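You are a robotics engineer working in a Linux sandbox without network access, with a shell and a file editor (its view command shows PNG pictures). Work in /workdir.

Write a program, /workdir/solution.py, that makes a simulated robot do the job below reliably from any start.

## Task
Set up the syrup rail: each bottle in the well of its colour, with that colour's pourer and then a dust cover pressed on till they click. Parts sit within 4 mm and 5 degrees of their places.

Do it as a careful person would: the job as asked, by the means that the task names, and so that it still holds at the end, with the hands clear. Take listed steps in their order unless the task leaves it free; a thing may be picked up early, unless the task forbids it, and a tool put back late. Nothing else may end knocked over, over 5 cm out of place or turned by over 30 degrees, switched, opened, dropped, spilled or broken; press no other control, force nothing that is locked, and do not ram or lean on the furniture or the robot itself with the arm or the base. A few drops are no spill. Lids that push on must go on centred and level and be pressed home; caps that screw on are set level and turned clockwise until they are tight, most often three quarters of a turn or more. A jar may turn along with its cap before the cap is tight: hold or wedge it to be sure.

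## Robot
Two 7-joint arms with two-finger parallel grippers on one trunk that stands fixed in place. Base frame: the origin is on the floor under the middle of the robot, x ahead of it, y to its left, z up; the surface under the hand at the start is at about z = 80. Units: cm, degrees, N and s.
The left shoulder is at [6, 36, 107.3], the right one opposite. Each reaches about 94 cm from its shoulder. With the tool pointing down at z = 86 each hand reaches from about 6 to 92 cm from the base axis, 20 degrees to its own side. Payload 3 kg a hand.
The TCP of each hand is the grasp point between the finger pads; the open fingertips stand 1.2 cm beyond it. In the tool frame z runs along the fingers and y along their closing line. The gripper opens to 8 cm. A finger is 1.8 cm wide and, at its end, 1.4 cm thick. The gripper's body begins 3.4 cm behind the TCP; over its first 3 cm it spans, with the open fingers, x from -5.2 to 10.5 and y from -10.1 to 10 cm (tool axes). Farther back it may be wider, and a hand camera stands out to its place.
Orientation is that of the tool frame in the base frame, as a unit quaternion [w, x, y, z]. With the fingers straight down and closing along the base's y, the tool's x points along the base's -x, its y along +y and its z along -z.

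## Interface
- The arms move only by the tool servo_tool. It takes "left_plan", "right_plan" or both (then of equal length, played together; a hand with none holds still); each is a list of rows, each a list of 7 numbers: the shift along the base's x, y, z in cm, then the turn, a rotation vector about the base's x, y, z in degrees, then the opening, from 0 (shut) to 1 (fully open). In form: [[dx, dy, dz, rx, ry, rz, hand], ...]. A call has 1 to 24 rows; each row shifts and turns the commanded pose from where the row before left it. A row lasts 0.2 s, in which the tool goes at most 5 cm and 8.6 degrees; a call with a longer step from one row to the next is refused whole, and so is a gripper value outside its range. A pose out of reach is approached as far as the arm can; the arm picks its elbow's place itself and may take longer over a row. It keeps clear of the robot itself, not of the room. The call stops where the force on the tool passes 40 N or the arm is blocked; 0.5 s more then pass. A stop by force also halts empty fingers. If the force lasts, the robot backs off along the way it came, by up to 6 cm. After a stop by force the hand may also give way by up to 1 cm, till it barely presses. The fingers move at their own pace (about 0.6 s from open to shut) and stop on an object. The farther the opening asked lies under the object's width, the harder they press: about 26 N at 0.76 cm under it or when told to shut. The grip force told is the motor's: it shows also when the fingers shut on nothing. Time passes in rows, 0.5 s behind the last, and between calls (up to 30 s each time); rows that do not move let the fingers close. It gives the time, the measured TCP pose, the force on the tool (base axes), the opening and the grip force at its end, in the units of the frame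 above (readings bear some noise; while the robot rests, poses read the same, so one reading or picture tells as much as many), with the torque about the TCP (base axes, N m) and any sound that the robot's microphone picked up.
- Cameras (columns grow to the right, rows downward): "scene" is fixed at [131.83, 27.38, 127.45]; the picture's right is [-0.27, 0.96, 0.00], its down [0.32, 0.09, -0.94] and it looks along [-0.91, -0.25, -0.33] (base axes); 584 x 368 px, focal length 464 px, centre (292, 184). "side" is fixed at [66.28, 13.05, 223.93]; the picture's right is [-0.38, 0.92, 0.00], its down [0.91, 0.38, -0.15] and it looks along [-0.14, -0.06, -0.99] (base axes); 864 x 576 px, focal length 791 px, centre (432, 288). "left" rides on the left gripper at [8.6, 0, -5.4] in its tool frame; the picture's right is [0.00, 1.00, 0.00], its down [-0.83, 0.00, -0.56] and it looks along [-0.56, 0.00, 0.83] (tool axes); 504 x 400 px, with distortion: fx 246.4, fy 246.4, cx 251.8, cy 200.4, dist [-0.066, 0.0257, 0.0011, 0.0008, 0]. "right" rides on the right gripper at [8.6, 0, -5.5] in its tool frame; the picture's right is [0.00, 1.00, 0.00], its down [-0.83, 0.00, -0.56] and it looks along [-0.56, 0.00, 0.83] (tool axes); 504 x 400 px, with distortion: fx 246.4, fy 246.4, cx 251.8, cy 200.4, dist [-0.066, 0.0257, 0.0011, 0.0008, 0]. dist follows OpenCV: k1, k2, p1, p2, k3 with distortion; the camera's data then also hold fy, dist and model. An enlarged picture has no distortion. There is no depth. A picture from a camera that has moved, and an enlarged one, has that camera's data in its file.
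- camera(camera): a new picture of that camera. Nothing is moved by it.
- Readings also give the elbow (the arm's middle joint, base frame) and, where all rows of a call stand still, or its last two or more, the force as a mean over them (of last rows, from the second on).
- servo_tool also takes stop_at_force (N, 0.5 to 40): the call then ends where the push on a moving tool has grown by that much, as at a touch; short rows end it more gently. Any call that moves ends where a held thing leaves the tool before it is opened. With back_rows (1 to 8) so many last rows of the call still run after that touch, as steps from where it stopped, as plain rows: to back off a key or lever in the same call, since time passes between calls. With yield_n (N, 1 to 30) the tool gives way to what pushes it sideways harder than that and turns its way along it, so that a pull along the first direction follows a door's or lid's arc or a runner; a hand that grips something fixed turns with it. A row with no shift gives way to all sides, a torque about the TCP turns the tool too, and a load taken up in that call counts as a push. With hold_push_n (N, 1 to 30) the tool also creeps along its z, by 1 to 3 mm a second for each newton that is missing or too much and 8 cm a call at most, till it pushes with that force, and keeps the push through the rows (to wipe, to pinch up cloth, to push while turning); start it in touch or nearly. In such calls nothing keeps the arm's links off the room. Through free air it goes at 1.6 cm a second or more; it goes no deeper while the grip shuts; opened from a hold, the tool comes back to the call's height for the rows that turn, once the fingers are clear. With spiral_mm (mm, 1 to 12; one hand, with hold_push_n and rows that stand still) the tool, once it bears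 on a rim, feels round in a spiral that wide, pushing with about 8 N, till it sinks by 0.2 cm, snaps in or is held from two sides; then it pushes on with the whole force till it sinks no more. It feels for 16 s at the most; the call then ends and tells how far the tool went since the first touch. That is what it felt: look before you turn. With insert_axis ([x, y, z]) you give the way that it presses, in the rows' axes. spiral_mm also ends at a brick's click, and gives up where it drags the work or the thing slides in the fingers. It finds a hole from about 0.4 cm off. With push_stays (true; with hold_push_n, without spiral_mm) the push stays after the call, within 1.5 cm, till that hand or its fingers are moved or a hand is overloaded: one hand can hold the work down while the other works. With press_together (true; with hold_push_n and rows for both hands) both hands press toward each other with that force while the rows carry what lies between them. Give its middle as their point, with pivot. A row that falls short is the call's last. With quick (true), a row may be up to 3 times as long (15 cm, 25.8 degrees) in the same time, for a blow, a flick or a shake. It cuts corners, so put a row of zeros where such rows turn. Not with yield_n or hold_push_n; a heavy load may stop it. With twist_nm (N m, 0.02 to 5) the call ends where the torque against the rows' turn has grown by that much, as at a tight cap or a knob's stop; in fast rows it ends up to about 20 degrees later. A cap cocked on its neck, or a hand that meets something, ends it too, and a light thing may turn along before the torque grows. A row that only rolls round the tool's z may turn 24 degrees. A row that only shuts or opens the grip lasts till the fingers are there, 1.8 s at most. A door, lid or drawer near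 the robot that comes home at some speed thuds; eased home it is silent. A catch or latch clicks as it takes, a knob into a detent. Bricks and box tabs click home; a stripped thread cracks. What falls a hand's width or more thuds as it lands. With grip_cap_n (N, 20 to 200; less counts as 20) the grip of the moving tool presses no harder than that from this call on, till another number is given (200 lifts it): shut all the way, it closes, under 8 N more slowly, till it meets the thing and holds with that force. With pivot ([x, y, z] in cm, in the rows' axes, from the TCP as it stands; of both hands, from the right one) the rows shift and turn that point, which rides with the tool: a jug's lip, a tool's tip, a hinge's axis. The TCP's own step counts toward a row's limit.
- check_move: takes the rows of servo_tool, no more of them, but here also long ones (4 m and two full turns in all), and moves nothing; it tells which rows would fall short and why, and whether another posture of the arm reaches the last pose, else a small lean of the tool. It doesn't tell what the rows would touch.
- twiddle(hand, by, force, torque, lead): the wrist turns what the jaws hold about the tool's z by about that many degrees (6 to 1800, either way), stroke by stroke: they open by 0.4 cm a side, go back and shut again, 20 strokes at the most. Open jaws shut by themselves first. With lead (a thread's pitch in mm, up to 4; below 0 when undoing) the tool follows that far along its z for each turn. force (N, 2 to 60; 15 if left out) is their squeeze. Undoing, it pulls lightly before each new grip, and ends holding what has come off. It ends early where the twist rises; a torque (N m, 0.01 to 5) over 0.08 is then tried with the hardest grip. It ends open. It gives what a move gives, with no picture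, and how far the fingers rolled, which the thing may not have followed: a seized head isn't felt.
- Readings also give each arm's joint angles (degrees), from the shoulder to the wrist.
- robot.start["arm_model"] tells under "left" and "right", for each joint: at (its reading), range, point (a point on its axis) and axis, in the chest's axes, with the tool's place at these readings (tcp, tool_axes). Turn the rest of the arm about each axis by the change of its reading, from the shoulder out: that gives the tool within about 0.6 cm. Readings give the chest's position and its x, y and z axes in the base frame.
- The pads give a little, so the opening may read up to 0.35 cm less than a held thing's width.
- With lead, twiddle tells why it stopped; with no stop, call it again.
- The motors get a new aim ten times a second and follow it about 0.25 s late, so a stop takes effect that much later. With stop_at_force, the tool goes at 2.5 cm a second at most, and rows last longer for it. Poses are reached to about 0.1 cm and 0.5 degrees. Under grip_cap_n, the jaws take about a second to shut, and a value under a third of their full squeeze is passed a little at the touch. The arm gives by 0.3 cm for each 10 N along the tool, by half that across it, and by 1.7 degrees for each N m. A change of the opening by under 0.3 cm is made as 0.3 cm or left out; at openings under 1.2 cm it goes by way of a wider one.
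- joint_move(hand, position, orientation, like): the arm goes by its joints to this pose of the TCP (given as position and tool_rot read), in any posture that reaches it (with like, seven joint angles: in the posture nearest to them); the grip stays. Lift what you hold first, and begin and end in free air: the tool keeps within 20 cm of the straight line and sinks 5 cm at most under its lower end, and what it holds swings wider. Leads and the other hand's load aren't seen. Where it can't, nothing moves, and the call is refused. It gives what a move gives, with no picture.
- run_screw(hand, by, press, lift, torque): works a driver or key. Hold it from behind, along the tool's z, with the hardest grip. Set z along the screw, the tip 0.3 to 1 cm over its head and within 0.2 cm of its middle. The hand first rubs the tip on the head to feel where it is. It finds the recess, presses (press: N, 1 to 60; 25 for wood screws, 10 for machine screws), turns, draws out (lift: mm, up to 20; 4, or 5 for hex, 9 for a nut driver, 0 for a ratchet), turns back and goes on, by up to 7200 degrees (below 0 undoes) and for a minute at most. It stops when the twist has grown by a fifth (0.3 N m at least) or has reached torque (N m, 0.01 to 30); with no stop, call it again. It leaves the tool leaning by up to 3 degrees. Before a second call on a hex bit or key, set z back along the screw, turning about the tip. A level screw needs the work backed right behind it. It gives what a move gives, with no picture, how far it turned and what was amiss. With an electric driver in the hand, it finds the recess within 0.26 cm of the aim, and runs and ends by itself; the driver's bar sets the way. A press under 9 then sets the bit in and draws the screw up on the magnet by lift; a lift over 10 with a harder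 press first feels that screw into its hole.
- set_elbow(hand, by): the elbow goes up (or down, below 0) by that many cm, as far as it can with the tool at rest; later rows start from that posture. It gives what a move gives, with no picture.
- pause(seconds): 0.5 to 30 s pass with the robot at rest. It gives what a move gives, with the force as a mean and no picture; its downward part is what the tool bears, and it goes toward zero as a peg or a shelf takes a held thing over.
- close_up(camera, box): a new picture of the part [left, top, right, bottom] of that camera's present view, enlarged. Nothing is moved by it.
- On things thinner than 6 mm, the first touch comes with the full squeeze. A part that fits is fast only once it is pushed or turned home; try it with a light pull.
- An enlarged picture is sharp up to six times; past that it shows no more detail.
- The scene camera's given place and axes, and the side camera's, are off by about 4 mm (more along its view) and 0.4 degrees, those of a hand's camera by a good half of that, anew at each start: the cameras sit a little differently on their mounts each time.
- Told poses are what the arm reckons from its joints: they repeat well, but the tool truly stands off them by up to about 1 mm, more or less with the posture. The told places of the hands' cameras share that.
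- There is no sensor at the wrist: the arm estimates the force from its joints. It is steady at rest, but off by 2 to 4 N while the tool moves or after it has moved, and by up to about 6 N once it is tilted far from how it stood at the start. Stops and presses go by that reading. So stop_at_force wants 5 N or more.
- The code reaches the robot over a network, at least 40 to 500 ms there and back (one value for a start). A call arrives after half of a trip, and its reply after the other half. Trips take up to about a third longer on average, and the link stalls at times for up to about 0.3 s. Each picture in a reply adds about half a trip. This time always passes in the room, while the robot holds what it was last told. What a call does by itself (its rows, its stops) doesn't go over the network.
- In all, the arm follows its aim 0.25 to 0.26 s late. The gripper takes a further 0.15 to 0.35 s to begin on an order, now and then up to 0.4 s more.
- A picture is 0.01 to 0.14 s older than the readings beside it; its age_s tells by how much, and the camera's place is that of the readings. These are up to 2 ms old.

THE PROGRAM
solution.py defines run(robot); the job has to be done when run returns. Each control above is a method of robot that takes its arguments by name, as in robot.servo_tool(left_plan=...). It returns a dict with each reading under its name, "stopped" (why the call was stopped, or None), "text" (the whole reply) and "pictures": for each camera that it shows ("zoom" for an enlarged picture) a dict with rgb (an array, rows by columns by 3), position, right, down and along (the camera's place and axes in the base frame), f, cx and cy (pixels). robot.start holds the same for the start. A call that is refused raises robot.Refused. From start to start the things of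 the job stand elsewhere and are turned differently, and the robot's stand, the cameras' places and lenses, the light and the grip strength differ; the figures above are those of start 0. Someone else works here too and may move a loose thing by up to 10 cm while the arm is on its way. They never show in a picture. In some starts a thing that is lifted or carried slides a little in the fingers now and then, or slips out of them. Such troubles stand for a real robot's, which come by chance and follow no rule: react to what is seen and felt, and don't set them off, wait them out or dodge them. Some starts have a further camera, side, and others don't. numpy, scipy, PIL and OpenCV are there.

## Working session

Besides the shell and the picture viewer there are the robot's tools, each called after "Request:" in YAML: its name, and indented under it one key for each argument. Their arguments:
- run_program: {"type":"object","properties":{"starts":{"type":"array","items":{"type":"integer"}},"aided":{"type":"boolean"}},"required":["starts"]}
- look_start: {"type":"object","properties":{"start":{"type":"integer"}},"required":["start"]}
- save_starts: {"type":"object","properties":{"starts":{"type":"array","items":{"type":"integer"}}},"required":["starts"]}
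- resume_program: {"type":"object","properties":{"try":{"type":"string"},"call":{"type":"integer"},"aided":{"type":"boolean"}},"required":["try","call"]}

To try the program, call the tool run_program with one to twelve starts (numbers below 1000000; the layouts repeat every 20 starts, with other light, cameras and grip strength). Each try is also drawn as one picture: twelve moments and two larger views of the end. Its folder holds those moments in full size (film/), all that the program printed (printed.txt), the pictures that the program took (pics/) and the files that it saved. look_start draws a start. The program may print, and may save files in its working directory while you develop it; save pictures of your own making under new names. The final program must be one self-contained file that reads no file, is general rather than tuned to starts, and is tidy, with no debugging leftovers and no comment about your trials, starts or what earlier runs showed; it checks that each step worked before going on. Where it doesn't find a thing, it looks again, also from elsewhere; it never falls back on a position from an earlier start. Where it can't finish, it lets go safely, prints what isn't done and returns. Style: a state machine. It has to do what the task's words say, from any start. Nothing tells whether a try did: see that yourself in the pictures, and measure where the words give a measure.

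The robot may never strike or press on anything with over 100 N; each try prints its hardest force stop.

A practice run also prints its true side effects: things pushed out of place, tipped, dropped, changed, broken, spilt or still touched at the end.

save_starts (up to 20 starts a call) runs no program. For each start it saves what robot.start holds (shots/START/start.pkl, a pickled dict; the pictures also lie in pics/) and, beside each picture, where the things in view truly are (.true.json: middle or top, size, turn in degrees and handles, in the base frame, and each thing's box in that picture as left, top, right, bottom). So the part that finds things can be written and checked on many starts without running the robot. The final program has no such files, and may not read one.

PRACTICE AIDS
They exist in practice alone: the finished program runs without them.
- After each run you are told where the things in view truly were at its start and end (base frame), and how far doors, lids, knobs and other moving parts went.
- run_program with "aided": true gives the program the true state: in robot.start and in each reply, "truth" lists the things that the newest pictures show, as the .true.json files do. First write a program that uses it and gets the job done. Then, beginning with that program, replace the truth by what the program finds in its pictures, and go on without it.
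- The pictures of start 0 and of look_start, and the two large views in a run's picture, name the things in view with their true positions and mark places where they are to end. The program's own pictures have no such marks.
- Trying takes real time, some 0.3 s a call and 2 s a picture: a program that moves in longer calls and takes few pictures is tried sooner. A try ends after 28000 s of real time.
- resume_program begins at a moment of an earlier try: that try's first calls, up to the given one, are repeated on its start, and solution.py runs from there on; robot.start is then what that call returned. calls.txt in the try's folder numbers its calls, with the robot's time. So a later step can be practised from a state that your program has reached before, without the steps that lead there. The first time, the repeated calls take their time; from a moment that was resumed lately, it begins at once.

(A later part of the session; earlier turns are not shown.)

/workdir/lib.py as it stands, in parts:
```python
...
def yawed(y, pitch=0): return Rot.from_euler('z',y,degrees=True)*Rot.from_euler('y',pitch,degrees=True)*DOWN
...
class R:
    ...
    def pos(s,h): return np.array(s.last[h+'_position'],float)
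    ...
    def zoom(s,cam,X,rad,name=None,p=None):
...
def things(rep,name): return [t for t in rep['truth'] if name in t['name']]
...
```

Request:
run_program:
  starts: [11]
  aided: true

```text
start 11: the program ran to its end; ended at 407 s after 247 calls; force stops 0; side effects: syr yellow on the floor; picture: runs/006_start11/film.png
truly, at the start (base frame, cm): syrup rail middle [65.7, 8.6, 82.3], turned -89.0 degrees; grenadine syrup bottle middle [59.4, 33.4, 89.6], turned -94.0 degrees; honey syrup bottle middle [52.5, 44.1, 89.6], turned -114.0 degrees; mint syrup bottle middle [61.3, 42.2, 89.6], turned -97.0 degrees; violet syrup bottle middle [50.6, 35.3, 89.6], turned -106.0 degrees; red pourer middle [51.4, -26.4, 85.3], turned -103.0 degrees; clear dust cover middle [62.4, -16.6, 84.9], turned -103.0 degrees; yellow pourer middle [54.1, -14.7, 85.3], turned -103.0 degrees; clear dust cover middle [61.0, -22.4, 84.9], turned -103.0 degrees; green pourer middle [50.0, -32.2, 85.3], turned -103.0 degrees; clear dust cover middle [59.7, -28.3, 84.9], turned -103.0 degrees; purple pourer middle [52.7, -20.5, 85.3], turned -103.0 degrees; clear dust cover middle [58.3, -34.1, 84.9], turned -103.0 degrees; pourer board middle [56.5, -24.4, 81.7], turned -103.0 degrees; shot glass middle [73.0, -38.0, 83.0], turned -90.0 degrees; syrup bottle board middle [56.0, 38.7, 80.4], turned -102.0 degrees
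truly, at the end (base frame, cm): syrup rail middle [65.7, 8.6, 82.3], turned -89.0 degrees; grenadine syrup bottle middle [74.1, 26.4, 82.5], turned -103.0 degrees; honey syrup bottle middle [22.2, 18.9, 2.5], turned 13.0 degrees; mint syrup bottle middle [71.6, 36.5, 84.3], turned 26.0 degrees; violet syrup bottle middle [50.6, 35.3, 89.6], turned -105.0 degrees; red pourer middle [80.1, 33.8, 81.3], turned -180.0 degrees; clear dust cover middle [65.1, 20.2, 84.8], turned -49.0 degrees; yellow pourer middle [54.5, 13.5, 84.0], turned -64.0 degrees; clear dust cover middle [54.4, 13.6, 84.1], turned -56.0 degrees; green pourer middle [49.9, -32.3, 85.3], turned -81.0 degrees; clear dust cover middle [49.9, -32.3, 87.5], turned -54.0 degrees; purple pourer middle [53.7, 27.8, 84.0], turned -67.0 degrees; clear dust cover middle [58.3, -34.2, 84.9], turned -103.0 degrees; bottle cap middle [71.5, 46.4, 91.6], turned -79.0 degrees; syrup bottle board middle [56.0, 38.7, 80.4], turned -102.0 degrees; bitters bottle middle [71.5, 46.4, 86.5], turned -79.0 degrees
23.0 [54.92, 14.15, 102.7] F [-1.6, -0.6, 1.3] gap 3.36 31.4   []
down 323.8 [54.92, 14.16, 102.82] F [-1.2, -0.3, 0.5] gap 3.36 30.7   []
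down 324.7 [55.02, 14.28, 102.87] F [-2.3, -0.5, 0.5] gap 3.36 30.8   []
open 326.4 [55.01, 14.26, 102.87] F [-2.3, -0.6, 0.7] gap 4.76 0.0   []
     placed cover ([65.1, 20.2, 84.8], -49.0, 180, [80.8, 88.9])
hover 332.8 [59.61, -28.34, 95.55] F [-0.1, 0.1, 2.0] gap 4.76 0.1   []
     before cover ([59.7, -28.3, 84.9], -103.0, 0, [80.9, 89.0])
at 336.9 [59.6, -28.21, 88.05] F [-0.6, -1.5, 1.8] gap 4.76 0.0   []
grip 339.1 [59.6, -28.21, 88.07] F [-1.0, -1.6, 1.5] gap 3.36 31.2   []
lift 340.9 [59.61, -28.19, 92.07] F [0.1, -2.1, -0.5] gap 3.36 31.1   []
     lifted cover ([59.7, -28.3, 89.0], -103.0, 0, [84.9, 93.0])
over 346.7 [65.65, 4.72, 113.5] F [-0.8, -1.4, 1.4] gap 3.36 29.7   []
     over cover ([65.9, 4.8, 110.4], -54.0, 0, [106.3, 114.4])
      pourer ([50.1, -32.3, 85.3], -103.0, 0, [81.3, 89.2])
above 356.9 [49.72, -32.33, 107.56] F [-0.5, -0.2, 1.0] gap 3.32 29.5   []
down 362.3 [49.76, -32.3, 102.72] F [0.3, -0.2, 1.1] gap 3.32 29.8   []
down 363.2 [49.76, -32.29, 102.74] F [0.3, -0.2, 1.1] gap 3.32 29.7   []
down 364.0 [49.7, -32.38, 102.81] F [-0.3, -0.8, 0.4] gap 3.32 29.5   []
open 365.5 [49.7, -32.38, 102.81] F [-0.5, -0.9, 0.7] gap 4.84 0.2   []
     placed cover ([54.4, 13.6, 84.1], -56.0, 3, [80.0, 88.3])
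hover 371.0 [58.23, -34.08, 95.52] F [-2.5, -0.2, 1.5] gap 4.84 0.0   []
     before cover ([58.3, -34.2, 84.9], -103.0, 0, [80.9, 89.0])
at 373.9 [58.21, -34.18, 91.39] F [-0.7, -1.1, 4.0] gap 4.84 0.0 stopped in row 6 (right hand): the force on the tool changed by as much as was asked; the   []
grip 375.8 [58.17, -34.21, 91.4] F [-0.3, -0.7, 1.5] gap 0.0 22.6   []
lift 377.6 [58.17, -34.17, 95.44] F [1.4, 0.7, 0.0] gap 0.0 23.5   []
     lifted cover ([58.3, -34.2, 84.9], -103.0, 0, [80.9, 89.0])
over 383.3 [65.78, -3.14, 113.48] F [0.1, -0.7, 1.9] gap 0.0 23.2   []
     over cover ([54.4, 13.6, 84.1], -56.0, 3, [80.0, 88.3])
      pourer ([53.7, 27.8, 84.0], -67.0, 0, [80.0, 87.9])
above 395.3 [65.1, 11.07, 133.85] F [1.6, 0.2, -1.6] gap 0.0 23.5   []
down 401.6 [65.13, 11.1, 129.12] F [-1.2, 0.1, 1.3] gap 0.0 23.3   []
down 402.4 [65.07, 10.98, 129.07] F [-0.3, -0.6, 1.9] gap 0.0 23.0   []
down 403.3 [65.15, 11.1, 129.01] F [-0.1, -0.3, 0.8] gap 0.0 23.0   []
open 404.9 [65.08, 11.12, 129.03] F [-0.7, -1.0, 0.0] gap 4.76 0.0   []
     placed cover ([54.4, 13.6, 84.1], -56.0, 3, [80.0, 88.3])
```

```bash
cd /workdir; head -110 runs/006_start11/printed.txt | cut -c1-170
```

```text
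[-104.0, -98.5, 47.7, 117.3, 77.3, 131.2, 118.8]
[13.8, -33.3, -7.8, 155.3, -25.0, 19.0, -153.1]
[-103.5, -99.2, 47.8, 118.9, 77.8, 130.2, 118.4]
     before violet ([50.6, 35.3, 89.6], -106.0, 0, [80.9, 98.4])
at 22.4 [50.51, 35.29, 98.5] F [2.3, 1.3, -0.5] gap 4.8 0.1   []
grip 24.1 [50.51, 35.28, 98.5] F [2.2, 0.9, -0.6] gap 2.52 31.1   []
     gripped violet ([50.6, 35.3, 89.6], -106.0, 0, [80.9, 98.4])
lift 25.6 [50.48, 35.32, 105.43] F [0.0, -0.7, -0.1] gap 0.0 24.0 stopped in row 4 (left hand): the held thing left the tool; the commanded pose is now the   []
     lifted violet ([50.6, 35.3, 89.6], -105.0, 0, [80.9, 98.4])
over 28.8 [54.92, 24.43, 108.53] F [1.6, 0.4, -2.1] gap 0.0 23.7   ['row 1 (row 1: joint 2, 7 at its end (1 is at the shoulder); short by 1.2 cm and 1.0 degrees)']
[-93.9, -98.6, 58.1, 128.6, 89.5, 115.4, 118.6]
     over violet ([50.6, 35.3, 89.6], -105.0, 0, [80.9, 98.4])
      well [65.9 -3.1 82.3]
down 32.1 [54.87, 24.41, 102.51] F [1.2, -1.5, 0.3] gap 0.0 24.1   []
open 33.7 [54.86, 24.42, 102.53] F [1.2, -1.5, 0.2] gap 4.36 0.0   []
     placed violet ([50.6, 35.3, 89.6], -105.0, 0, [80.9, 98.4])
[-95.9, -98.6, 55.3, 127.1, 89.2, 117.4, 119.0]
     before grenadine ([59.4, 33.4, 89.6], -94.0, 0, [80.9, 98.4])
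at 41.2 [59.33, 33.43, 98.44] F [1.8, -1.0, 0.3] gap 4.76 0.1   []
grip 43.0 [59.33, 33.43, 98.44] F [2.0, -1.2, 0.1] gap 2.44 30.8   []
     gripped grenadine ([59.4, 33.4, 89.6], -94.0, 0, [80.9, 98.4])
lift 46.3 [59.3, 33.41, 117.47] F [1.1, -1.5, -5.7] gap 2.44 30.2   []
     lifted grenadine ([59.4, 33.3, 108.3], -96.0, 0, [99.5, 117.0])
over 48.7 [61.08, 29.63, 117.09] F [1.0, -1.3, -5.0] gap 2.44 31.3   ['row 1 (row 1: joint 7 at its end (1 is at the shoulder); short by 1.6 cm and 2.0 degrees)']
[-103.2, -84.4, 56.3, 117.3, 88.1, 107.5, 119.0]
     over grenadine ([62.3, 29.2, 108.0], -93.0, 7, [98.9, 117.1])
      well [65.5 20.3 82.3]
down 52.0 [61.1, 29.59, 111.05] F [1.9, -1.6, -4.8] gap 2.44 30.9   []
open 53.7 [61.09, 29.6, 111.1] F [2.1, -1.6, -1.2] gap 4.44 0.1  thud []
     placed grenadine ([74.1, 26.4, 82.5], -102.0, 90, [79.7, 85.3])
[-109.5, -89.8, 50.8, 115.1, 93.2, 116.3, 118.7]
     before honey ([52.5, 44.1, 89.6], -114.0, 0, [80.9, 98.4])
at 62.9 [52.41, 44.14, 98.52] F [1.6, 0.2, -0.2] gap 4.84 0.0   []
grip 64.5 [52.41, 44.14, 98.53] F [1.6, -0.1, -0.1] gap 2.52 31.1   []
     gripped honey ([52.5, 44.1, 89.7], -114.0, 0, [80.9, 98.4])
lift 67.8 [52.42, 44.16, 117.54] F [2.1, -0.6, -6.1] gap 2.52 31.2   []
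     lifted honey ([52.6, 44.1, 108.6], -114.0, 1, [99.8, 117.4])
over 71.6 [59.66, 26.7, 116.59] F [0.6, -1.2, -6.2] gap 2.52 31.5   ['row 1 (row 1: joint 7 at its end (1 is at the shoulder); short by 0.9 cm and 1.0 degrees)']
[-89.4, -80.0, 59.1, 127.3, 90.3, 92.7, 118.8]
     over honey ([61.2, 26.2, 107.8], -114.0, 9, [98.7, 116.9])
      well [65.63 12.5  82.3 ]
down 74.8 [59.72, 26.69, 110.54] F [0.1, 0.4, -6.0] gap 2.52 31.2   []
open 76.5 [59.73, 26.69, 110.55] F [0.5, 0.3, -1.7] gap 4.44 0.1  thud []
     placed honey ([21.7, 18.8, 2.5], -167.0, 90, [-0.3, 5.4])
[-88.3, -77.5, 59.9, 127.3, 88.7, 89.9, 119.0]
     before mint ([61.3, 42.2, 89.6], -97.0, 0, [80.9, 98.4])
at 84.7 [61.21, 42.25, 98.47] F [1.9, -1.3, -0.7] gap 4.84 0.1   []
grip 86.4 [61.21, 42.23, 98.47] F [1.8, -2.3, -0.6] gap 2.48 31.5   []
     gripped mint ([61.3, 42.2, 89.6], -97.0, 0, [80.9, 98.4])
lift 89.6 [61.18, 42.3, 117.45] F [-0.5, -1.6, -4.5] gap 2.44 31.1   []
     lifted mint ([61.3, 42.3, 108.6], -95.0, 1, [99.8, 117.4])
over 93.3 [63.6, 23.21, 116.63] F [1.6, -2.0, -5.5] gap 2.44 31.1   ['row 1 (row 1: joint 7 at its end (1 is at the shoulder); short by 0.7 cm and 0.0 degrees)']
[-87.2, -72.2, 65.0, 122.4, 91.9, 82.3, 118.9]
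     over mint ([64.3, 23.0, 107.8], -98.0, 4, [98.9, 116.8])
      well [65.77  4.7  82.3 ]
down 96.7 [63.59, 23.22, 110.68] F [1.8, -1.4, -4.2] gap 2.44 30.9   []
open 98.3 [63.59, 23.22, 110.69] F [1.6, -1.3, 0.0] gap 4.44 0.1   []
     placed mint ([71.3, 36.3, 84.3], 32.0, 111, [78.2, 90.4])
hover 105.0 [51.13, -26.32, 93.49] F [0.0, -1.4, 2.1] gap 4.4 0.3   []
[-74.5, -49.9, 89.4, 163.3, -30.8, -31.0, -99.4]
     before red pourer ([51.4, -26.4, 85.3], -103.0, 0, [81.3, 89.2])
at 107.3 [49.81, -26.17, 89.92] F [1.0, -0.9, 2.0] gap 4.4 0.0   ['row 2 (row 2: joint 6 at its end (1 is at the shoulder); short by 0.6 cm and 0.0 degrees)']
[-81.6, -39.6, 109.2, 165.7, 5.6, -32.7, -128.5]
grip 109.1 [49.81, -26.17, 89.91] F [1.2, -0.9, 1.9] gap 0.52 31.2   []
     gripped red pourer ([51.4, -26.4, 85.3], -102.0, 3, [81.3, 89.4])
lift 110.8 [49.81, -26.17, 90.85] F [-0.1, 0.1, 0.1] gap 0.52 30.5   []
lift 112.5 [49.8, -26.13, 93.9] F [1.2, -0.5, 0.0] gap 0.52 31.4   []
     lifted red pourer ([51.4, -26.4, 89.3], -102.0, 3, [85.3, 93.3])
[-118.5, -33.8, 159.0, 92.0, 6.0, 6.8, -171.4]
     over red pourer ([66.5, 21.0, 103.6], -54.0, 3, [99.5, 107.6])
      bottle ([74.1, 26.3, 82.5], -103.0, 90, [79.5, 85.5])
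above 124.5 [72.78, 25.37, 94.84] F [-0.7, -2.6, 0.8] gap 0.52 31.6   []
down 128.1 [72.81, 25.4, 93.65] F [0.3, -1.8, 0.1] gap 0.52 30.8 stopped in row 10 (right hand): the force on the tool changed by as much as was asked; the  []
down 130.4 [72.88, 25.42, 93.59] F [-0.2, -1.3, 0.9] gap 0.52 31.1 stopped in row 9 (right hand): the force on the tool changed by as much as was asked; the   []
down 133.6 [72.72, 25.55, 92.71] F [1.0, -0.6, 21.1] gap 0.56 30.8   []
     pressed red pourer ([74.1, 26.5, 88.9], -54.0, 2, [84.9, 92.9])
open 136.3 [72.68, 25.57, 92.71] F [0.4, -0.8, 2.0] gap 4.44 0.0   []
     placed red pourer ([74.1, 26.5, 88.9], -54.0, 1, [84.9, 92.9])
hover 143.4 [53.68, -14.63, 93.46] F [0.5, 0.1, 1.7] gap 4.44 0.0   []
[-69.0, -41.8, 109.4, 150.6, 31.0, -11.9, -143.7]
     before yellow pourer ([54.1, -14.7, 85.3], -103.0, 0, [81.3, 89.2])
at 148.4 [53.65, -14.69, 85.32] F [0.9, -1.3, 1.5] gap 4.44 0.0   []
[-92.8, -42.9, 138.0, 143.6, 50.5, -25.4, -159.3]
grip 150.0 [53.65, -14.7, 85.33] F [1.0, -0.8, 1.8] gap 2.52 31.0   []
     gripped yellow pourer ([54.0, -14.9, 85.3], -104.0, 0, [81.3, 89.2])
lift 151.7 [53.71, -14.64, 86.27] F [-0.6, -0.6, 0.9] gap 2.52 30.9   []
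lift 153.4 [53.64, -14.64, 89.3] F [0.0, -0.4, 0.2] gap 2.52 30.8   []
     lifted yellow pourer ([54.0, -14.9, 89.2], -104.0, 0, [85.3, 93.2])
[-112.2, -27.0, 150.6, 105.1, 20.6, 2.0, -184.1]
     over yellow pourer ([65.7, 12.4, 108.2], -60.0, 0, [104.2, 112.2])
      bottle ([22.2, 18.9, 2.5], 13.0, 90, [-0.1, 5.2])
above 166.5 [54.53, 13.91, 83.85] F [6.6, -4.0, 21.2] gap 2.56 31.1   []
down 167.8 [54.5, 13.92, 83.66] F [-0.6, -1.9, 1.5] gap 2.56 30.5 stopped in row 3 (right hand): the force on the tool changed by as much as was asked; the   []
down 169.9 [54.49, 13.95, 83.56] F [-0.6, -2.7, -0.5] gap 2.56 31.7 stopped in row 7 (right hand): the force on the tool changed by as much as was asked; the   []
down 172.7 [54.47, 13.95, 83.38] F [-0.3, -0.5, 1.6] gap 2.56 31.3 stopped in row 11 (right hand): the force on the tool changed by as much as was asked; the  []
     pressed yellow pourer ([55.0, 14.1, 84.0], -60.0, 1, [80.0, 87.9])
open 174.6 [54.5, 13.93, 83.4] F [-0.5, 0.2, 2.5] gap 4.44 0.1   []
     placed yellow pourer ([55.0, 14.1, 84.0], -60.0, 0, [80.0, 87.9])
hover 179.2 [52.92, 7.86, 87.03] F [-0.5, -0.1, 0.7] gap 4.44 0.0   ['row 2 (row 2: joint 6 at its end (1 is at the shoulder); short by 2.3 cm and 0.0 degrees)']
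[-100.3, -41.7, 143.1, 130.2, -1.6, -32.8, -148.1]
     before green pourer ([50.1, -32.3, 85.3], -103.0, 0, [81.3, 89.2])
at 187.0 [52.56, 1.65, 88.54] F [-0.6, -1.3, -0.8] gap 4.44 0.0   ['row 2 (row 2: joint 6 at its end (1 is at the shoulder); short by 0.6 cm and 0.0 degrees)']
[-103.7, -33.2, 142.8, 139.3, -4.2, -32.5, -153.9]
grip 188.8 [52.56, 1.66, 88.54] F [-0.7, -1.2, -0.7] gap 0.0 23.6   []
     gripped green pourer ([50.1, -32.3, 85.3], -103.0, 0, [81.3, 89.2])
lift 190.6 [52.54, 1.63, 89.5] F [0.8, -1.8, -1.8] gap 0.0 24.2   []
lift 192.2 [52.53, 1.69, 92.44] F [0.7, -1.3, 1.2] gap 0.0 24.5   []
     lifted green pourer ([50.1, -32.3, 85.3], -103.0, 0, [81.3, 89.2])
[-27.8, 36.8, 69.0, 107.6, -92.3, 27.4, -110.2]
     over green pourer ([50.1, -32.3, 85.3], -103.0, 0, [81.3, 89.2])
```

View /workdir/runs/006_start11/film.png

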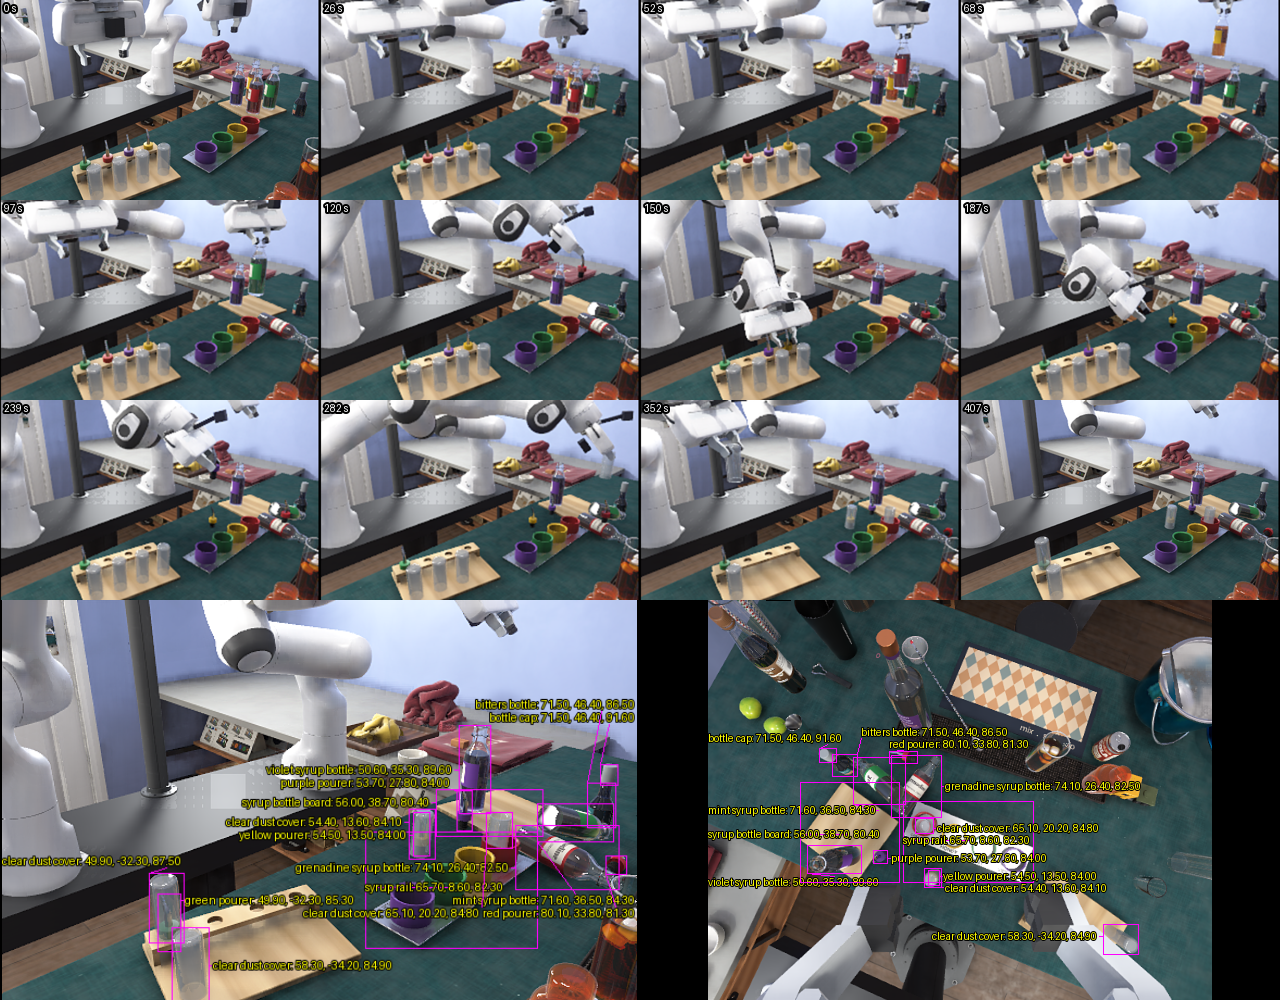

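```bash
cd /workdir
cat > e5.py <<'E'
SH={'left':np.array([6,36,107.3]),'right':np.array([6,-36,107.3])}
def att(psi,th): return Rot.from_euler('z',psi,degrees=True)*Rot.from_euler('y',-th,degrees=True)*Rot.from_euler('x',180,degrees=True)
def tcp_for(axis_xy,zc,psi,th):
    return np.array([axis_xy[0],axis_xy[1],zc])-att(psi,th).apply([0,0,.28])
def az(h,p): d=np.array(p[:2])-SH[h][:2]; return np.degrees(np.arctan2(d[1],d[0]))
def near(rep,name,p):
    L=things(rep,name)
    return min(L,key=lambda t:np.linalg.norm(np.array(t['centre'][:2])-p[:2])) if L else None
def st_(t): return None if t is None else (t['centre'],t['yaw'],t['tilt'],t['foot_top_z'][0])
class Lost(Exception): pass
class R2(R):
    def go(s,h,*a,tag=None,**k):
        rep=R.go(s,h,*a,**k)
        sh=[v for k_,v in rep.items() if 'reach' in k_]
        if tag or sh or rep['stopped'] or 'heard' in rep: print(tag,rep['t'],rep[h+'_position'],'F',rep[h+'_ft_force'],'gap',rep[h+'_finger_gap'],(rep['stopped'] or '')[11:70],rep.get('heard',''),sh or '')
        if 'left the tool' in (rep['stopped'] or ''): raise Lost()
        return rep
def look(r,h,name,p,tag):
    rep=r.r.camera(camera=h); t=near(rep,name,p); print('    ',tag,name,st_(t)); return rep,t
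def run(robot):
    r=R2(robot); st=robot.start
    rail=things(st,'syrup rail')[0]; a=np.radians(rail['yaw']); ax=np.array([np.cos(a),np.sin(a),0]); nrm=np.array([-ax[1],ax[0],0])
    W=[np.array(rail['centre'])+k*7.8*ax for k in(-1.5,-.5,.5,1.5)]
    for h,p,s in(('left',[52,25,114],-90),('right',[52,-30,114],90)):
        r.go(h,p,yawed(s)); r.go(h,p,att(0,0)); r.go(h,p,att(0,20)); print(r.last[h+'_joint angles'])
    h='left'; th=20
    for k,name,zc in((3,'violet',98.1),(0,'grenadine',96.7),(1,'honey',96.0),(2,'mint',98.1)):
      for attempt in range(2):
       try:
        B=np.array(things(st,name+' syrup')[0]['centre']); psi=az(h,B)-10
        r.go(h,tcp_for(B,107,psi,th),att(psi,th),.6,hold=1)
        rep,t=look(r,h,name,B,'before'); B=np.array(t['centre'])
        if t['tilt']>10: break
        r.go(h,tcp_for(B,102,psi,th),step=2)
        r.go(h,tcp_for(B,zc,psi,th),step=1,hold=1,stop_at_force=10)
        r.go(h,r.pos(h),o=0,hold=2,tag='grip')
        r.go(h,r.pos(h)+[0,0,2],step=.7)
        rep,t=look(r,h,name,B,'lifted')
        E=W[k]-nrm*9
        if k==2: r.go(h,tcp_for(B+[-9,0,0],zc+2,psi,th),step=2)
        if k==0: r.go(h,tcp_for(B+[-9,-1,0],zc+2,psi,th),step=2)
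        r.go(h,tcp_for([min(E[0],50),22],zc+2,psi,th),step=2)
        psi=az(h,W[k])
        r.go(h,tcp_for(E,zc+2,psi,th),att(psi,th),step=2)
        r.go(h,tcp_for(E,zc+4.7,psi,th),step=1)
        r.go(h,tcp_for(W[k],zc+4.7,psi,th),att(psi,th),step=2,hold=2,tag='over')
        rep,t=look(r,h,name,W[k],'over'); print('      well',W[k].round(2))
        r.go(h,r.pos(h)-[0,0,5.5],step=.5,stop_at_force=8,tag='down')
        r.go(h,r.pos(h),o=.55,hold=2)
        r.go(h,r.pos(h)+[0,0,8])
        rep,t=look(r,h,name,W[k],'placed')
        break
       except Lost:
        r.go(h,r.pos(h)+[0,0,8],o=.6)
        rep,t=look(r,h,name,W[k],'LOST')
    r.go(h,[45,50,115],att(10,20))
    h='right'
    for k,name,bn in((0,'red','grenadine'),(1,'yellow','honey'),(2,'green','mint'),(3,'purple','violet')):
      try:
        th=30
        t=things(st,name+' pourer')[0]; P=np.array(t['centre']); psi=t['yaw']+90
        r.go(h,[P[0]-2,P[1],108],att(psi,th),.35)
        r.go(h,tcp_for(P,94,psi,th),hold=1)
        rep,t=look(r,h,name+' pourer',P,'before'); P=np.array(t['centre'])
        r.go(h,tcp_for(P,86.25,psi,th),step=1,hold=1,stop_at_force=10); print(r.last[h+'_joint angles'])
        r.go(h,r.pos(h),o=0,hold=2,tag='grip')
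        r.go(h,r.pos(h)+[0,0,4],step=1,hold=2,tag='lift')
        rep,t=look(r,h,name+' pourer',P,'lifted')
        if k==0: r.zoom(h,r.pos(h),3,'z1',rep['pictures'][h]); r.zoom('scene',r.pos(h),6,'z2')
        r.go(h,[P[0],P[1],107],step=3)
        psi=az(h,W[k])*.9
        r.go(h,tcp_for(W[k],106,psi,th),att(psi,th),step=3,hold=1,tag='over'); print(r.last[h+'_joint angles'])
        rep,t=look(r,h,name+' pourer',W[k],'over'); b=near(rep,bn,W[k]); print('      bottle',st_(b))
        d=np.array(b['centre'])-t['centre']; d[2]=b['foot_top_z'][1]+.5-t['foot_top_z'][0]
        if np.linalg.norm(d)>4: return
        r.go(h,r.pos(h)+d,step=1.5,hold=2,tag='above')
        if k==0: r.zoom(h,r.pos(h),3,'z3'); r.zoom('scene',r.pos(h),6,'z4')
        z=r.pos(h)-[0,0,3.8]
        for f in (6,15,30):
            r.go(h,z,step=.2,stop_at_force=f,tag='down')
            if 'heard' in r.last: break
        r.go(h,r.pos(h),o=.4,hold=2)
        r.go(h,r.pos(h)+[0,0,8])
        rep,t=look(r,h,name+' pourer',W[k],'placed')
      except Lost:
        r.go(h,r.pos(h)+[0,0,8],o=.6)
        rep,t=look(r,h,name+' pourer',W[k],'LOST')
    covers=things(st,'cover')
    for k,name in enumerate(('red','yellow','green','purple')):
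      try:
        th=35
        t=covers[k]; C=np.array(t['centre']); psi=t['yaw']+90
        r.go(h,[C[0]-2,C[1],112],att(psi,th),.6)
        r.go(h,tcp_for(C,95,psi,th),hold=1)
        rep,t=look(r,h,'cover',C,'before'); C=np.array(t['centre'])
        r.go(h,tcp_for(C,87.6,psi,th),step=1,hold=1,stop_at_force=10)
        r.go(h,r.pos(h),o=0,hold=2,tag='grip')
        r.go(h,r.pos(h)+[0,0,4],step=1,hold=2)
        rep,t=look(r,h,'cover',C,'lifted')
        r.go(h,[C[0],C[1],112.5],step=3)
        psi=az(h,W[k])*.9
        r.go(h,tcp_for(W[k],111.7,psi,th),att(psi,th),step=3,hold=1,tag='over')
        rep,t=look(r,h,'cover',W[k],'over'); b=near(rep,name+' pourer',W[k]); print('      pourer',st_(b))
        d=np.array(b['centre'])-t['centre']; d[2]=0
        if np.linalg.norm(d)>2: return
        r.go(h,r.pos(h)+d,step=1.5,hold=1)
        d=[0,0,100.3-t['foot_top_z'][0]]
        r.go(h,r.pos(h)+d,step=1,stop_at_force=8,tag='above')
        z=r.pos(h)-[0,0,5]
        for f in (6,15,30):
            r.go(h,z,step=.2,stop_at_force=f,tag='down')
            if 'heard' in r.last: break
        r.go(h,r.pos(h),o=.6,hold=2)
        r.go(h,r.pos(h)+[0,0,8])
        rep,t=look(r,h,'cover',W[k],'placed')
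      except Lost:
        r.go(h,r.pos(h)+[0,0,8],o=.6)
        rep,t=look(r,h,'cover',W[k],'LOST')
    r.zoom('scene',[*rail['centre'][:2],98],15,'z5')
E
cat lib.py e5.py > solution.py
```

```text
(no output)
```

Request:
run_program:
  starts: [11]
  aided: true

```text
start 11: the program ran to its end; ended at 357 s after 212 calls; force stops 0; side effects: none; picture: runs/007_start11/film.png
truly, at the start (base frame, cm): syrup rail middle [65.7, 8.6, 82.3], turned -89.0 degrees; grenadine syrup bottle middle [59.4, 33.4, 89.6], turned -94.0 degrees; honey syrup bottle middle [52.5, 44.1, 89.6], turned -114.0 degrees; mint syrup bottle middle [61.3, 42.2, 89.6], turned -97.0 degrees; violet syrup bottle middle [50.6, 35.3, 89.6], turned -106.0 degrees; red pourer middle [51.4, -26.4, 85.3], turned -103.0 degrees; clear dust cover middle [62.4, -16.6, 84.9], turned -103.0 degrees; yellow pourer middle [54.1, -14.7, 85.3], turned -103.0 degrees; clear dust cover middle [61.0, -22.4, 84.9], turned -103.0 degrees; green pourer middle [50.0, -32.2, 85.3], turned -103.0 degrees; clear dust cover middle [59.7, -28.3, 84.9], turned -103.0 degrees; purple pourer middle [52.7, -20.5, 85.3], turned -103.0 degrees; clear dust cover middle [58.3, -34.1, 84.9], turned -103.0 degrees; pourer board middle [56.5, -24.4, 81.7], turned -103.0 degrees; shot glass middle [73.0, -38.0, 83.0], turned -90.0 degrees; syrup bottle board middle [56.0, 38.7, 80.4], turned -102.0 degrees
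truly, at the end (base frame, cm): syrup rail middle [65.7, 8.6, 82.3], turned -89.0 degrees; grenadine syrup bottle middle [65.5, 20.6, 89.5], turned -96.0 degrees; honey syrup bottle middle [65.5, 12.6, 89.5], turned -134.0 degrees; mint syrup bottle middle [65.7, 4.6, 89.5], turned -122.0 degrees; violet syrup bottle middle [65.9, -3.3, 89.5], turned -129.0 degrees; red pourer middle [65.5, 20.6, 100.2], turned -53.0 degrees; clear dust cover middle [65.5, 20.6, 100.8], turned -51.0 degrees; yellow pourer middle [65.5, 12.6, 100.2], turned -52.0 degrees; clear dust cover middle [65.5, 12.6, 100.8], turned -55.0 degrees; green pourer middle [65.7, 4.6, 100.1], turned -59.0 degrees; clear dust cover middle [65.7, 4.6, 100.8], turned -59.0 degrees; purple pourer middle [65.9, -3.3, 100.1], turned -64.0 degrees; clear dust cover middle [58.0, -25.2, 82.6], turned -41.0 degrees; bottle cap middle [71.5, 46.4, 91.6], turned -80.0 degrees; syrup bottle board middle [56.0, 38.7, 80.4], turned -102.0 degrees; small shaker cap middle [92.5, -16.3, 93.4], turned -112.0 degrees
5] F [-1.0, -0.6, 2.1] gap 3.36   
     lifted cover ([62.3, -16.7, 89.0], -103.0, 1, 84.9)
over 257.4 [65.41, 20.17, 111.83] F [0.3, -0.5, 0.8] gap 3.36   
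     over cover ([65.6, 20.3, 108.9], -51.0, 1, 104.9)
      pourer ([65.5, 20.6, 100.2], -51.0, 0, 96.2)
above 261.2 [65.32, 20.45, 107.23] F [-1.2, -0.2, 2.5] gap 3.36   
down 266.1 [65.3, 20.51, 103.79] F [-0.4, -0.5, 1.8] gap 3.36 row 21 (right hand): the force on the tool changed by as mu  
down 268.2 [65.32, 20.45, 103.78] F [-0.5, 0.3, 4.2] gap 3.36 row 7 (right hand): the force on the tool changed by as muc  
down 270.4 [65.27, 20.51, 103.62] F [-1.7, -0.1, 22.7] gap 3.36  snap 
     placed cover ([65.5, 20.6, 100.8], -51.0, 0, 96.7)
     before cover ([61.0, -22.4, 84.9], -103.0, 0, 80.9)
grip 284.4 [60.81, -22.31, 87.8] F [-1.3, -0.9, 2.3] gap 3.4   
     lifted cover ([61.0, -22.4, 88.9], -103.0, 0, 84.9)
over 291.8 [65.53, 12.52, 111.93] F [-1.5, -0.4, 1.4] gap 3.4   
     over cover ([65.7, 12.5, 109.0], -55.0, 0, 105.0)
      pourer ([65.6, 12.5, 100.2], -55.0, 0, 96.2)
above 295.7 [65.4, 12.47, 107.26] F [-0.8, 0.1, 1.7] gap 3.4   
down 300.6 [65.44, 12.48, 103.74] F [0.0, -0.5, 2.8] gap 3.4 row 21 (right hand): the force on the tool changed by as mu  
down 302.9 [65.42, 12.48, 103.61] F [-0.4, -0.3, 0.8] gap 3.4 row 8 (right hand): the force on the tool changed by as muc snap 
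     placed cover ([65.5, 12.6, 100.8], -55.0, 0, 96.7)
     before cover ([59.7, -28.3, 84.9], -103.0, 0, 80.9)
grip 316.2 [59.52, -28.25, 87.8] F [-0.1, -1.8, 3.2] gap 3.4   
     lifted cover ([59.6, -28.4, 88.9], -103.0, 0, 84.9)
over 323.6 [65.62, 4.67, 111.98] F [-0.9, 0.8, 0.4] gap 3.4   
     over cover ([65.8, 4.7, 109.1], -59.0, 0, 105.0)
      pourer ([65.8, 4.6, 100.1], -59.0, 0, 96.1)
above 327.5 [65.62, 4.56, 107.26] F [-0.6, -1.7, 3.0] gap 3.4   
down 332.5 [65.62, 4.56, 103.75] F [-0.6, -0.3, 2.1] gap 3.4 row 22 (right hand): the force on the tool changed by as mu  
down 334.5 [65.6, 4.58, 103.63] F [-0.7, -1.5, -0.3] gap 3.4 row 7 (right hand): the force on the tool changed by as muc snap 
     placed cover ([65.7, 4.6, 100.8], -59.0, 0, 96.7)
     before cover ([58.3, -34.1, 84.9], -103.0, 0, 80.9)
grip 349.0 [58.25, -34.1, 87.75] F [-0.5, -0.4, 1.6] gap 3.4   
     lifted cover ([58.3, -34.2, 89.0], -103.0, 0, 84.9)
over 355.2 [62.49, -16.96, 112.13] F [-0.2, -1.9, 0.4] gap 0.0 row 7 (right hand): the held thing left the tool; the comma thud 
     LOST cover ([65.7, 4.6, 100.8], -59.0, 0, 96.7)
```

```bash
cd /workdir; cat runs/007_start11/printed.txt | cut -c1-170
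```

```text
[25.8, -25.8, -10.0, 140.1, -13.9, 47.0, -156.1]
[21.7, -28.1, -12.6, 142.0, -12.4, 46.3, -163.3]
     before violet ([50.6, 35.3, 89.6], -106.0, 0, 80.9)
grip 22.3 [50.52, 35.3, 98.37] F [1.3, -1.9, -0.6] gap 2.52   
     lifted violet ([50.6, 35.2, 91.6], -106.0, 0, 82.8)
over 32.7 [65.8, -3.0, 103.05] F [1.4, -1.1, -4.5] gap 2.52   
     over violet ([65.9, -3.1, 94.3], -128.0, 0, 85.6)
      well [65.9 -3.1 82.3]
down 36.0 [65.77, -3.05, 98.31] F [2.9, -1.5, -2.2] gap 2.52 row 11 (left hand): the force on the tool changed by as muc  
     placed violet ([65.9, -3.3, 89.5], -129.0, 0, 80.8)
     before grenadine ([59.4, 33.4, 89.6], -94.0, 0, 80.9)
grip 48.1 [59.31, 33.46, 96.94] F [1.6, -2.1, -1.1] gap 3.24   
     lifted grenadine ([59.4, 33.4, 91.6], -94.0, 0, 82.9)
over 57.9 [65.37, 20.27, 101.62] F [1.5, -1.0, -4.1] gap 3.24   
     over grenadine ([65.5, 20.2, 94.3], -96.0, 0, 85.6)
      well [65.5 20.3 82.3]
down 61.2 [65.41, 20.34, 96.85] F [2.2, 2.3, -4.3] gap 3.24 row 11 (left hand): the force on the tool changed by as muc  
     placed grenadine ([65.5, 20.6, 89.5], -96.0, 0, 80.8)
     before honey ([52.5, 44.1, 89.6], -114.0, 0, 80.9)
grip 72.7 [52.35, 44.17, 96.33] F [0.8, -0.2, -1.8] gap 3.2   
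     lifted honey ([52.5, 44.0, 91.6], -114.0, 1, 82.8)
over 82.5 [65.56, 12.49, 100.91] F [3.4, 0.2, -6.0] gap 3.2   
     over honey ([65.6, 12.3, 94.2], -135.0, 1, 85.4)
      well [65.63 12.5  82.3 ]
down 85.7 [65.59, 12.5, 96.25] F [0.0, 0.1, -4.1] gap 3.2 row 11 (left hand): the force on the tool changed by as muc  
     placed honey ([65.6, 12.5, 89.5], -134.0, 0, 80.8)
     before mint ([61.3, 42.2, 89.6], -97.0, 0, 80.9)
grip 96.9 [61.2, 42.21, 98.42] F [2.2, -1.2, -0.3] gap 2.52   
     lifted mint ([61.3, 42.2, 91.6], -97.0, 0, 82.8)
over 108.9 [65.78, 4.77, 103.01] F [0.4, -0.7, -4.4] gap 2.52   
     over mint ([65.8, 4.6, 94.2], -121.0, 1, 85.5)
      well [65.77  4.7  82.3 ]
down 112.1 [65.79, 4.74, 98.34] F [1.9, -1.1, -2.2] gap 2.52 row 11 (left hand): the force on the tool changed by as muc  
     placed mint ([65.8, 4.6, 89.5], -122.0, 0, 80.8)
     before red pourer ([51.4, -26.4, 85.3], -103.0, 0, 81.3)
[-10.8, 8.8, 16.4, 145.3, -103.3, 11.4, -61.6]
grip 127.8 [51.27, -26.36, 86.54] F [-0.5, 1.2, 2.4] gap 0.8   
lift 129.8 [51.23, -26.35, 90.55] F [0.1, -0.1, -1.1] gap 0.8   
     lifted red pourer ([51.3, -26.5, 89.3], -103.0, 0, 85.3)
over 137.0 [65.36, 20.14, 106.29] F [0.0, -1.1, 1.0] gap 0.8   
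[26.9, 38.4, 22.5, 77.1, -24.2, 38.2, -162.5]
     over red pourer ([65.5, 20.2, 105.0], -51.0, 0, 101.0)
      bottle ([65.5, 20.6, 89.5], -96.0, 0, 80.8)
above 138.7 [65.32, 20.54, 104.08] F [-2.1, -1.1, 3.5] gap 0.8   
down 143.5 [65.29, 20.54, 101.46] F [0.6, 0.0, 3.7] gap 0.8 row 17 (right hand): the force on the tool changed by as mu  
down 145.6 [65.3, 20.56, 101.46] F [-0.7, -0.8, 4.4] gap 0.8 row 6 (right hand): the force on the tool changed by as muc  
down 147.5 [65.31, 20.58, 101.43] F [-1.6, -2.9, 19.4] gap 0.8   
     placed red pourer ([65.5, 20.6, 100.2], -51.0, 0, 96.2)
     before yellow pourer ([54.1, -14.7, 85.3], -103.0, 0, 81.3)
[10.9, 14.9, 10.6, 136.8, -82.2, 19.0, -68.8]
grip 161.5 [54.01, -14.67, 86.45] F [0.6, 0.5, 3.0] gap 0.8   
lift 163.4 [53.98, -14.69, 90.49] F [0.0, 0.1, -1.5] gap 0.8   
     lifted yellow pourer ([54.0, -14.8, 89.3], -103.0, 0, 85.3)
over 168.3 [65.56, 12.47, 106.21] F [-1.5, -0.3, 0.9] gap 0.8   
[18.3, 28.7, 24.5, 93.0, -23.8, 31.8, -161.2]
     over yellow pourer ([65.6, 12.4, 105.0], -55.0, 0, 101.1)
      bottle ([65.6, 12.5, 89.5], -134.0, 0, 80.8)
above 170.0 [65.53, 12.56, 103.98] F [-1.4, -2.7, 1.0] gap 0.8   
down 173.8 [65.55, 12.59, 101.36] F [-1.1, -0.4, 3.6] gap 0.8 row 16 (right hand): the force on the tool changed by as mu  
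down 175.8 [65.56, 12.6, 101.36] F [-1.2, 0.1, 5.0] gap 0.8 row 6 (right hand): the force on the tool changed by as muc  
down 177.7 [65.53, 12.61, 101.32] F [-2.2, -1.6, 20.8] gap 0.8   
     placed yellow pourer ([65.6, 12.5, 100.2], -55.0, 0, 96.2)
     before green pourer ([50.0, -32.2, 85.3], -103.0, 0, 81.3)
[-104.6, -25.0, 105.8, 160.2, -39.1, -21.7, -117.5]
grip 192.7 [49.87, -32.22, 86.53] F [-0.7, -0.1, 3.4] gap 0.8   
lift 194.5 [49.9, -32.21, 90.51] F [0.7, 0.0, -0.1] gap 0.8   
     lifted green pourer ([50.0, -32.3, 89.2], -103.0, 0, 85.3)
over 200.6 [65.51, 4.58, 106.21] F [-2.2, -1.8, 0.4] gap 0.8   
[14.6, 19.6, 21.0, 105.7, -17.8, 26.7, -164.3]
     over green pourer ([65.7, 4.6, 104.9], -59.0, 0, 101.0)
      bottle ([65.8, 4.6, 89.5], -122.0, 0, 80.8)
above 202.3 [65.65, 4.57, 103.99] F [-0.9, 0.0, 3.2] gap 0.8   
down 206.3 [65.6, 4.62, 101.47] F [-1.3, 0.4, 1.5] gap 0.8 row 17 (right hand): the force on the tool changed by as mu  
down 208.4 [65.72, 4.61, 101.33] F [0.6, -1.3, 0.2] gap 0.8 row 7 (right hand): the force on the tool changed by as muc snap 
     placed green pourer ([65.8, 4.6, 100.1], -59.0, 0, 96.1)
     before purple pourer ([52.7, -20.5, 85.3], -103.0, 0, 81.3)
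[-11.8, 12.4, 26.1, 141.9, -94.4, 17.8, -64.4]
grip 221.1 [52.61, -20.38, 86.43] F [-2.0, 0.5, 2.5] gap 0.8   
lift 223.0 [52.57, -20.37, 90.48] F [-0.1, 0.4, 1.0] gap 0.8   
     lifted purple pourer ([52.7, -20.5, 89.3], -103.0, 0, 85.3)
over 227.6 [65.78, -3.15, 106.25] F [-1.4, -2.2, 0.8] gap 0.8   
[8.4, 12.9, 20.9, 115.0, -14.0, 23.3, -166.9]
     over purple pourer ([65.9, -3.2, 105.1], -64.0, 0, 101.1)
      bottle ([65.9, -3.3, 89.5], -129.0, 0, 80.8)
above 229.2 [65.68, -3.25, 103.98] F [0.5, -0.7, 2.0] gap 0.8   
down 233.2 [65.76, -3.26, 101.37] F [0.6, -0.8, 1.5] gap 0.8 row 17 (right hand): the force on the tool changed by as mu  
down 235.1 [65.74, -3.24, 101.37] F [-1.2, -1.4, 1.8] gap 0.8 row 6 (right hand): the force on the tool changed by as muc  
down 237.0 [65.72, -3.26, 101.26] F [-0.7, -1.9, 18.4] gap 0.8  snap 
     placed purple pourer ([65.9, -3.3, 100.1], -64.0, 0, 96.1)
     before cover ([62.3, -16.6, 84.9], -103.0, 0, 80.9)
grip 249.6 [62.09, -16.6, 87.85] F [-1.0, -0.6, 2.1] gap 3.36   
     lifted cover ([62.3, -16.7, 89.0], -103.0, 1, 84.9)
over 257.4 [65.41, 20.17, 111.83] F [0.3, -0.5, 0.8] gap 3.36   
     over cover ([65.6, 20.3, 108.9], -51.0, 1, 104.9)
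      pourer ([65.5, 20.6, 100.2], -51.0, 0, 96.2)
above 261.2 [65.32, 20.45, 107.23] F [-1.2, -0.2, 2.5] gap 3.36   
down 266.1 [65.3, 20.51, 103.79] F [-0.4, -0.5, 1.8] gap 3.36 row 21 (right hand): the force on the tool changed by as mu  
down 268.2 [65.32, 20.45, 103.78] F [-0.5, 0.3, 4.2] gap 3.36 row 7 (right hand): the force on the tool changed by as muc  
down 270.4 [65.27, 20.51, 103.62] F [-1.7, -0.1, 22.7] gap 3.36  snap 
     placed cover ([65.5, 20.6, 100.8], -51.0, 0, 96.7)
     before cover ([61.0, -22.4, 84.9], -103.0, 0, 80.9)
grip 284.4 [60.81, -22.31, 87.8] F [-1.3, -0.9, 2.3] gap 3.4   
     lifted cover ([61.0, -22.4, 88.9], -103.0, 0, 84.9)
over 291.8 [65.53, 12.52, 111.93] F [-1.5, -0.4, 1.4] gap 3.4   
     over cover ([65.7, 12.5, 109.0], -55.0, 0, 105.0)
      pourer ([65.6, 12.5, 100.2], -55.0, 0, 96.2)
above 295.7 [65.4, 12.47, 107.26] F [-0.8, 0.1, 1.7] gap 3.4   
down 300.6 [65.44, 12.48, 103.74] F [0.0, -0.5, 2.8] gap 3.4 row 21 (right hand): the force on the tool changed by as mu  
down 302.9 [65.42, 12.48, 103.61] F [-0.4, -0.3, 0.8] gap 3.4 row 8 (right hand): the force on the tool changed by as muc snap 
     placed cover ([65.5, 12.6, 100.8], -55.0, 0, 96.7)
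     before cover ([59.7, -28.3, 84.9], -103.0, 0, 80.9)
grip 316.2 [59.52, -28.25, 87.8] F [-0.1, -1.8, 3.2] gap 3.4   
     lifted cover ([59.6, -28.4, 88.9], -103.0, 0, 84.9)
over 323.6 [65.62, 4.67, 111.98] F [-0.9, 0.8, 0.4] gap 3.4   
     over cover ([65.8, 4.7, 109.1], -59.0, 0, 105.0)
      pourer ([65.8, 4.6, 100.1], -59.0, 0, 96.1)
above 327.5 [65.62, 4.56, 107.26] F [-0.6, -1.7, 3.0] gap 3.4   
down 332.5 [65.62, 4.56, 103.75] F [-0.6, -0.3, 2.1] gap 3.4 row 22 (right hand): the force on the tool changed by as mu  
down 334.5 [65.6, 4.58, 103.63] F [-0.7, -1.5, -0.3] gap 3.4 row 7 (right hand): the force on the tool changed by as muc snap 
     placed cover ([65.7, 4.6, 100.8], -59.0, 0, 96.7)
     before cover ([58.3, -34.1, 84.9], -103.0, 0, 80.9)
grip 349.0 [58.25, -34.1, 87.75] F [-0.5, -0.4, 1.6] gap 3.4   
     lifted cover ([58.3, -34.2, 89.0], -103.0, 0, 84.9)
over 355.2 [62.49, -16.96, 112.13] F [-0.2, -1.9, 0.4] gap 0.0 row 7 (right hand): the held thing left the tool; the comma thud 
     LOST cover ([65.7, 4.6, 100.8], -59.0, 0, 96.7)
```

```bash
cd /workdir
python3 - <<'E'
s=open('e5.py').read()
s=s.replace("for f in (6,15,30):","for f in (14,30):").replace("z=r.pos(h)-[0,0,3.8]","z=r.pos(h)-[0,0,4.6]").replace("z=r.pos(h)-[0,0,5]","z=r.pos(h)-[0,0,5.6]").replace("step=.2,stop_at_force=f","step=.25,stop_at_force=f")
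s=s.replace("        if k==0: r.zoom(h,r.pos(h),3,'z1',rep['pictures'][h]); r.zoom('scene',r.pos(h),6,'z2')\n","").replace("        if k==0: r.zoom(h,r.pos(h),3,'z3'); r.zoom('scene',r.pos(h),6,'z4')\n","")
s=s.replace("rep,t=look(r,h,name,B,'lifted')","pass").replace("rep,t=look(r,h,name+' pourer',P,'lifted')","pass").replace("rep,t=look(r,h,'cover',C,'lifted')","pass")
s=s.replace("rep,t=look(r,h,name,W[k],'placed')","pass").replace("rep,t=look(r,h,name+' pourer',W[k],'placed')","pass").replace("rep,t=look(r,h,'cover',W[k],'placed')","pass")
s=s.replace("'before'); B=np.array(t['centre'])","'before'); B=moved(B,t)").replace("'before'); P=np.array(t['centre'])","'before'); P=moved(P,t)").replace("'before'); C=np.array(t['centre'])","'before'); C=moved(C,t)")
s=s.replace("def run(robot):","""def moved(p,t):
    q=np.array(t['centre'])
    if np.linalg.norm(q-p)>.4: print('MOVED',t['name'],p,q)
    return q
def run(robot):""")
open('e5.py','w').write(s)
E
cat lib.py e5.py > solution.py
```

```text
(no output)
```

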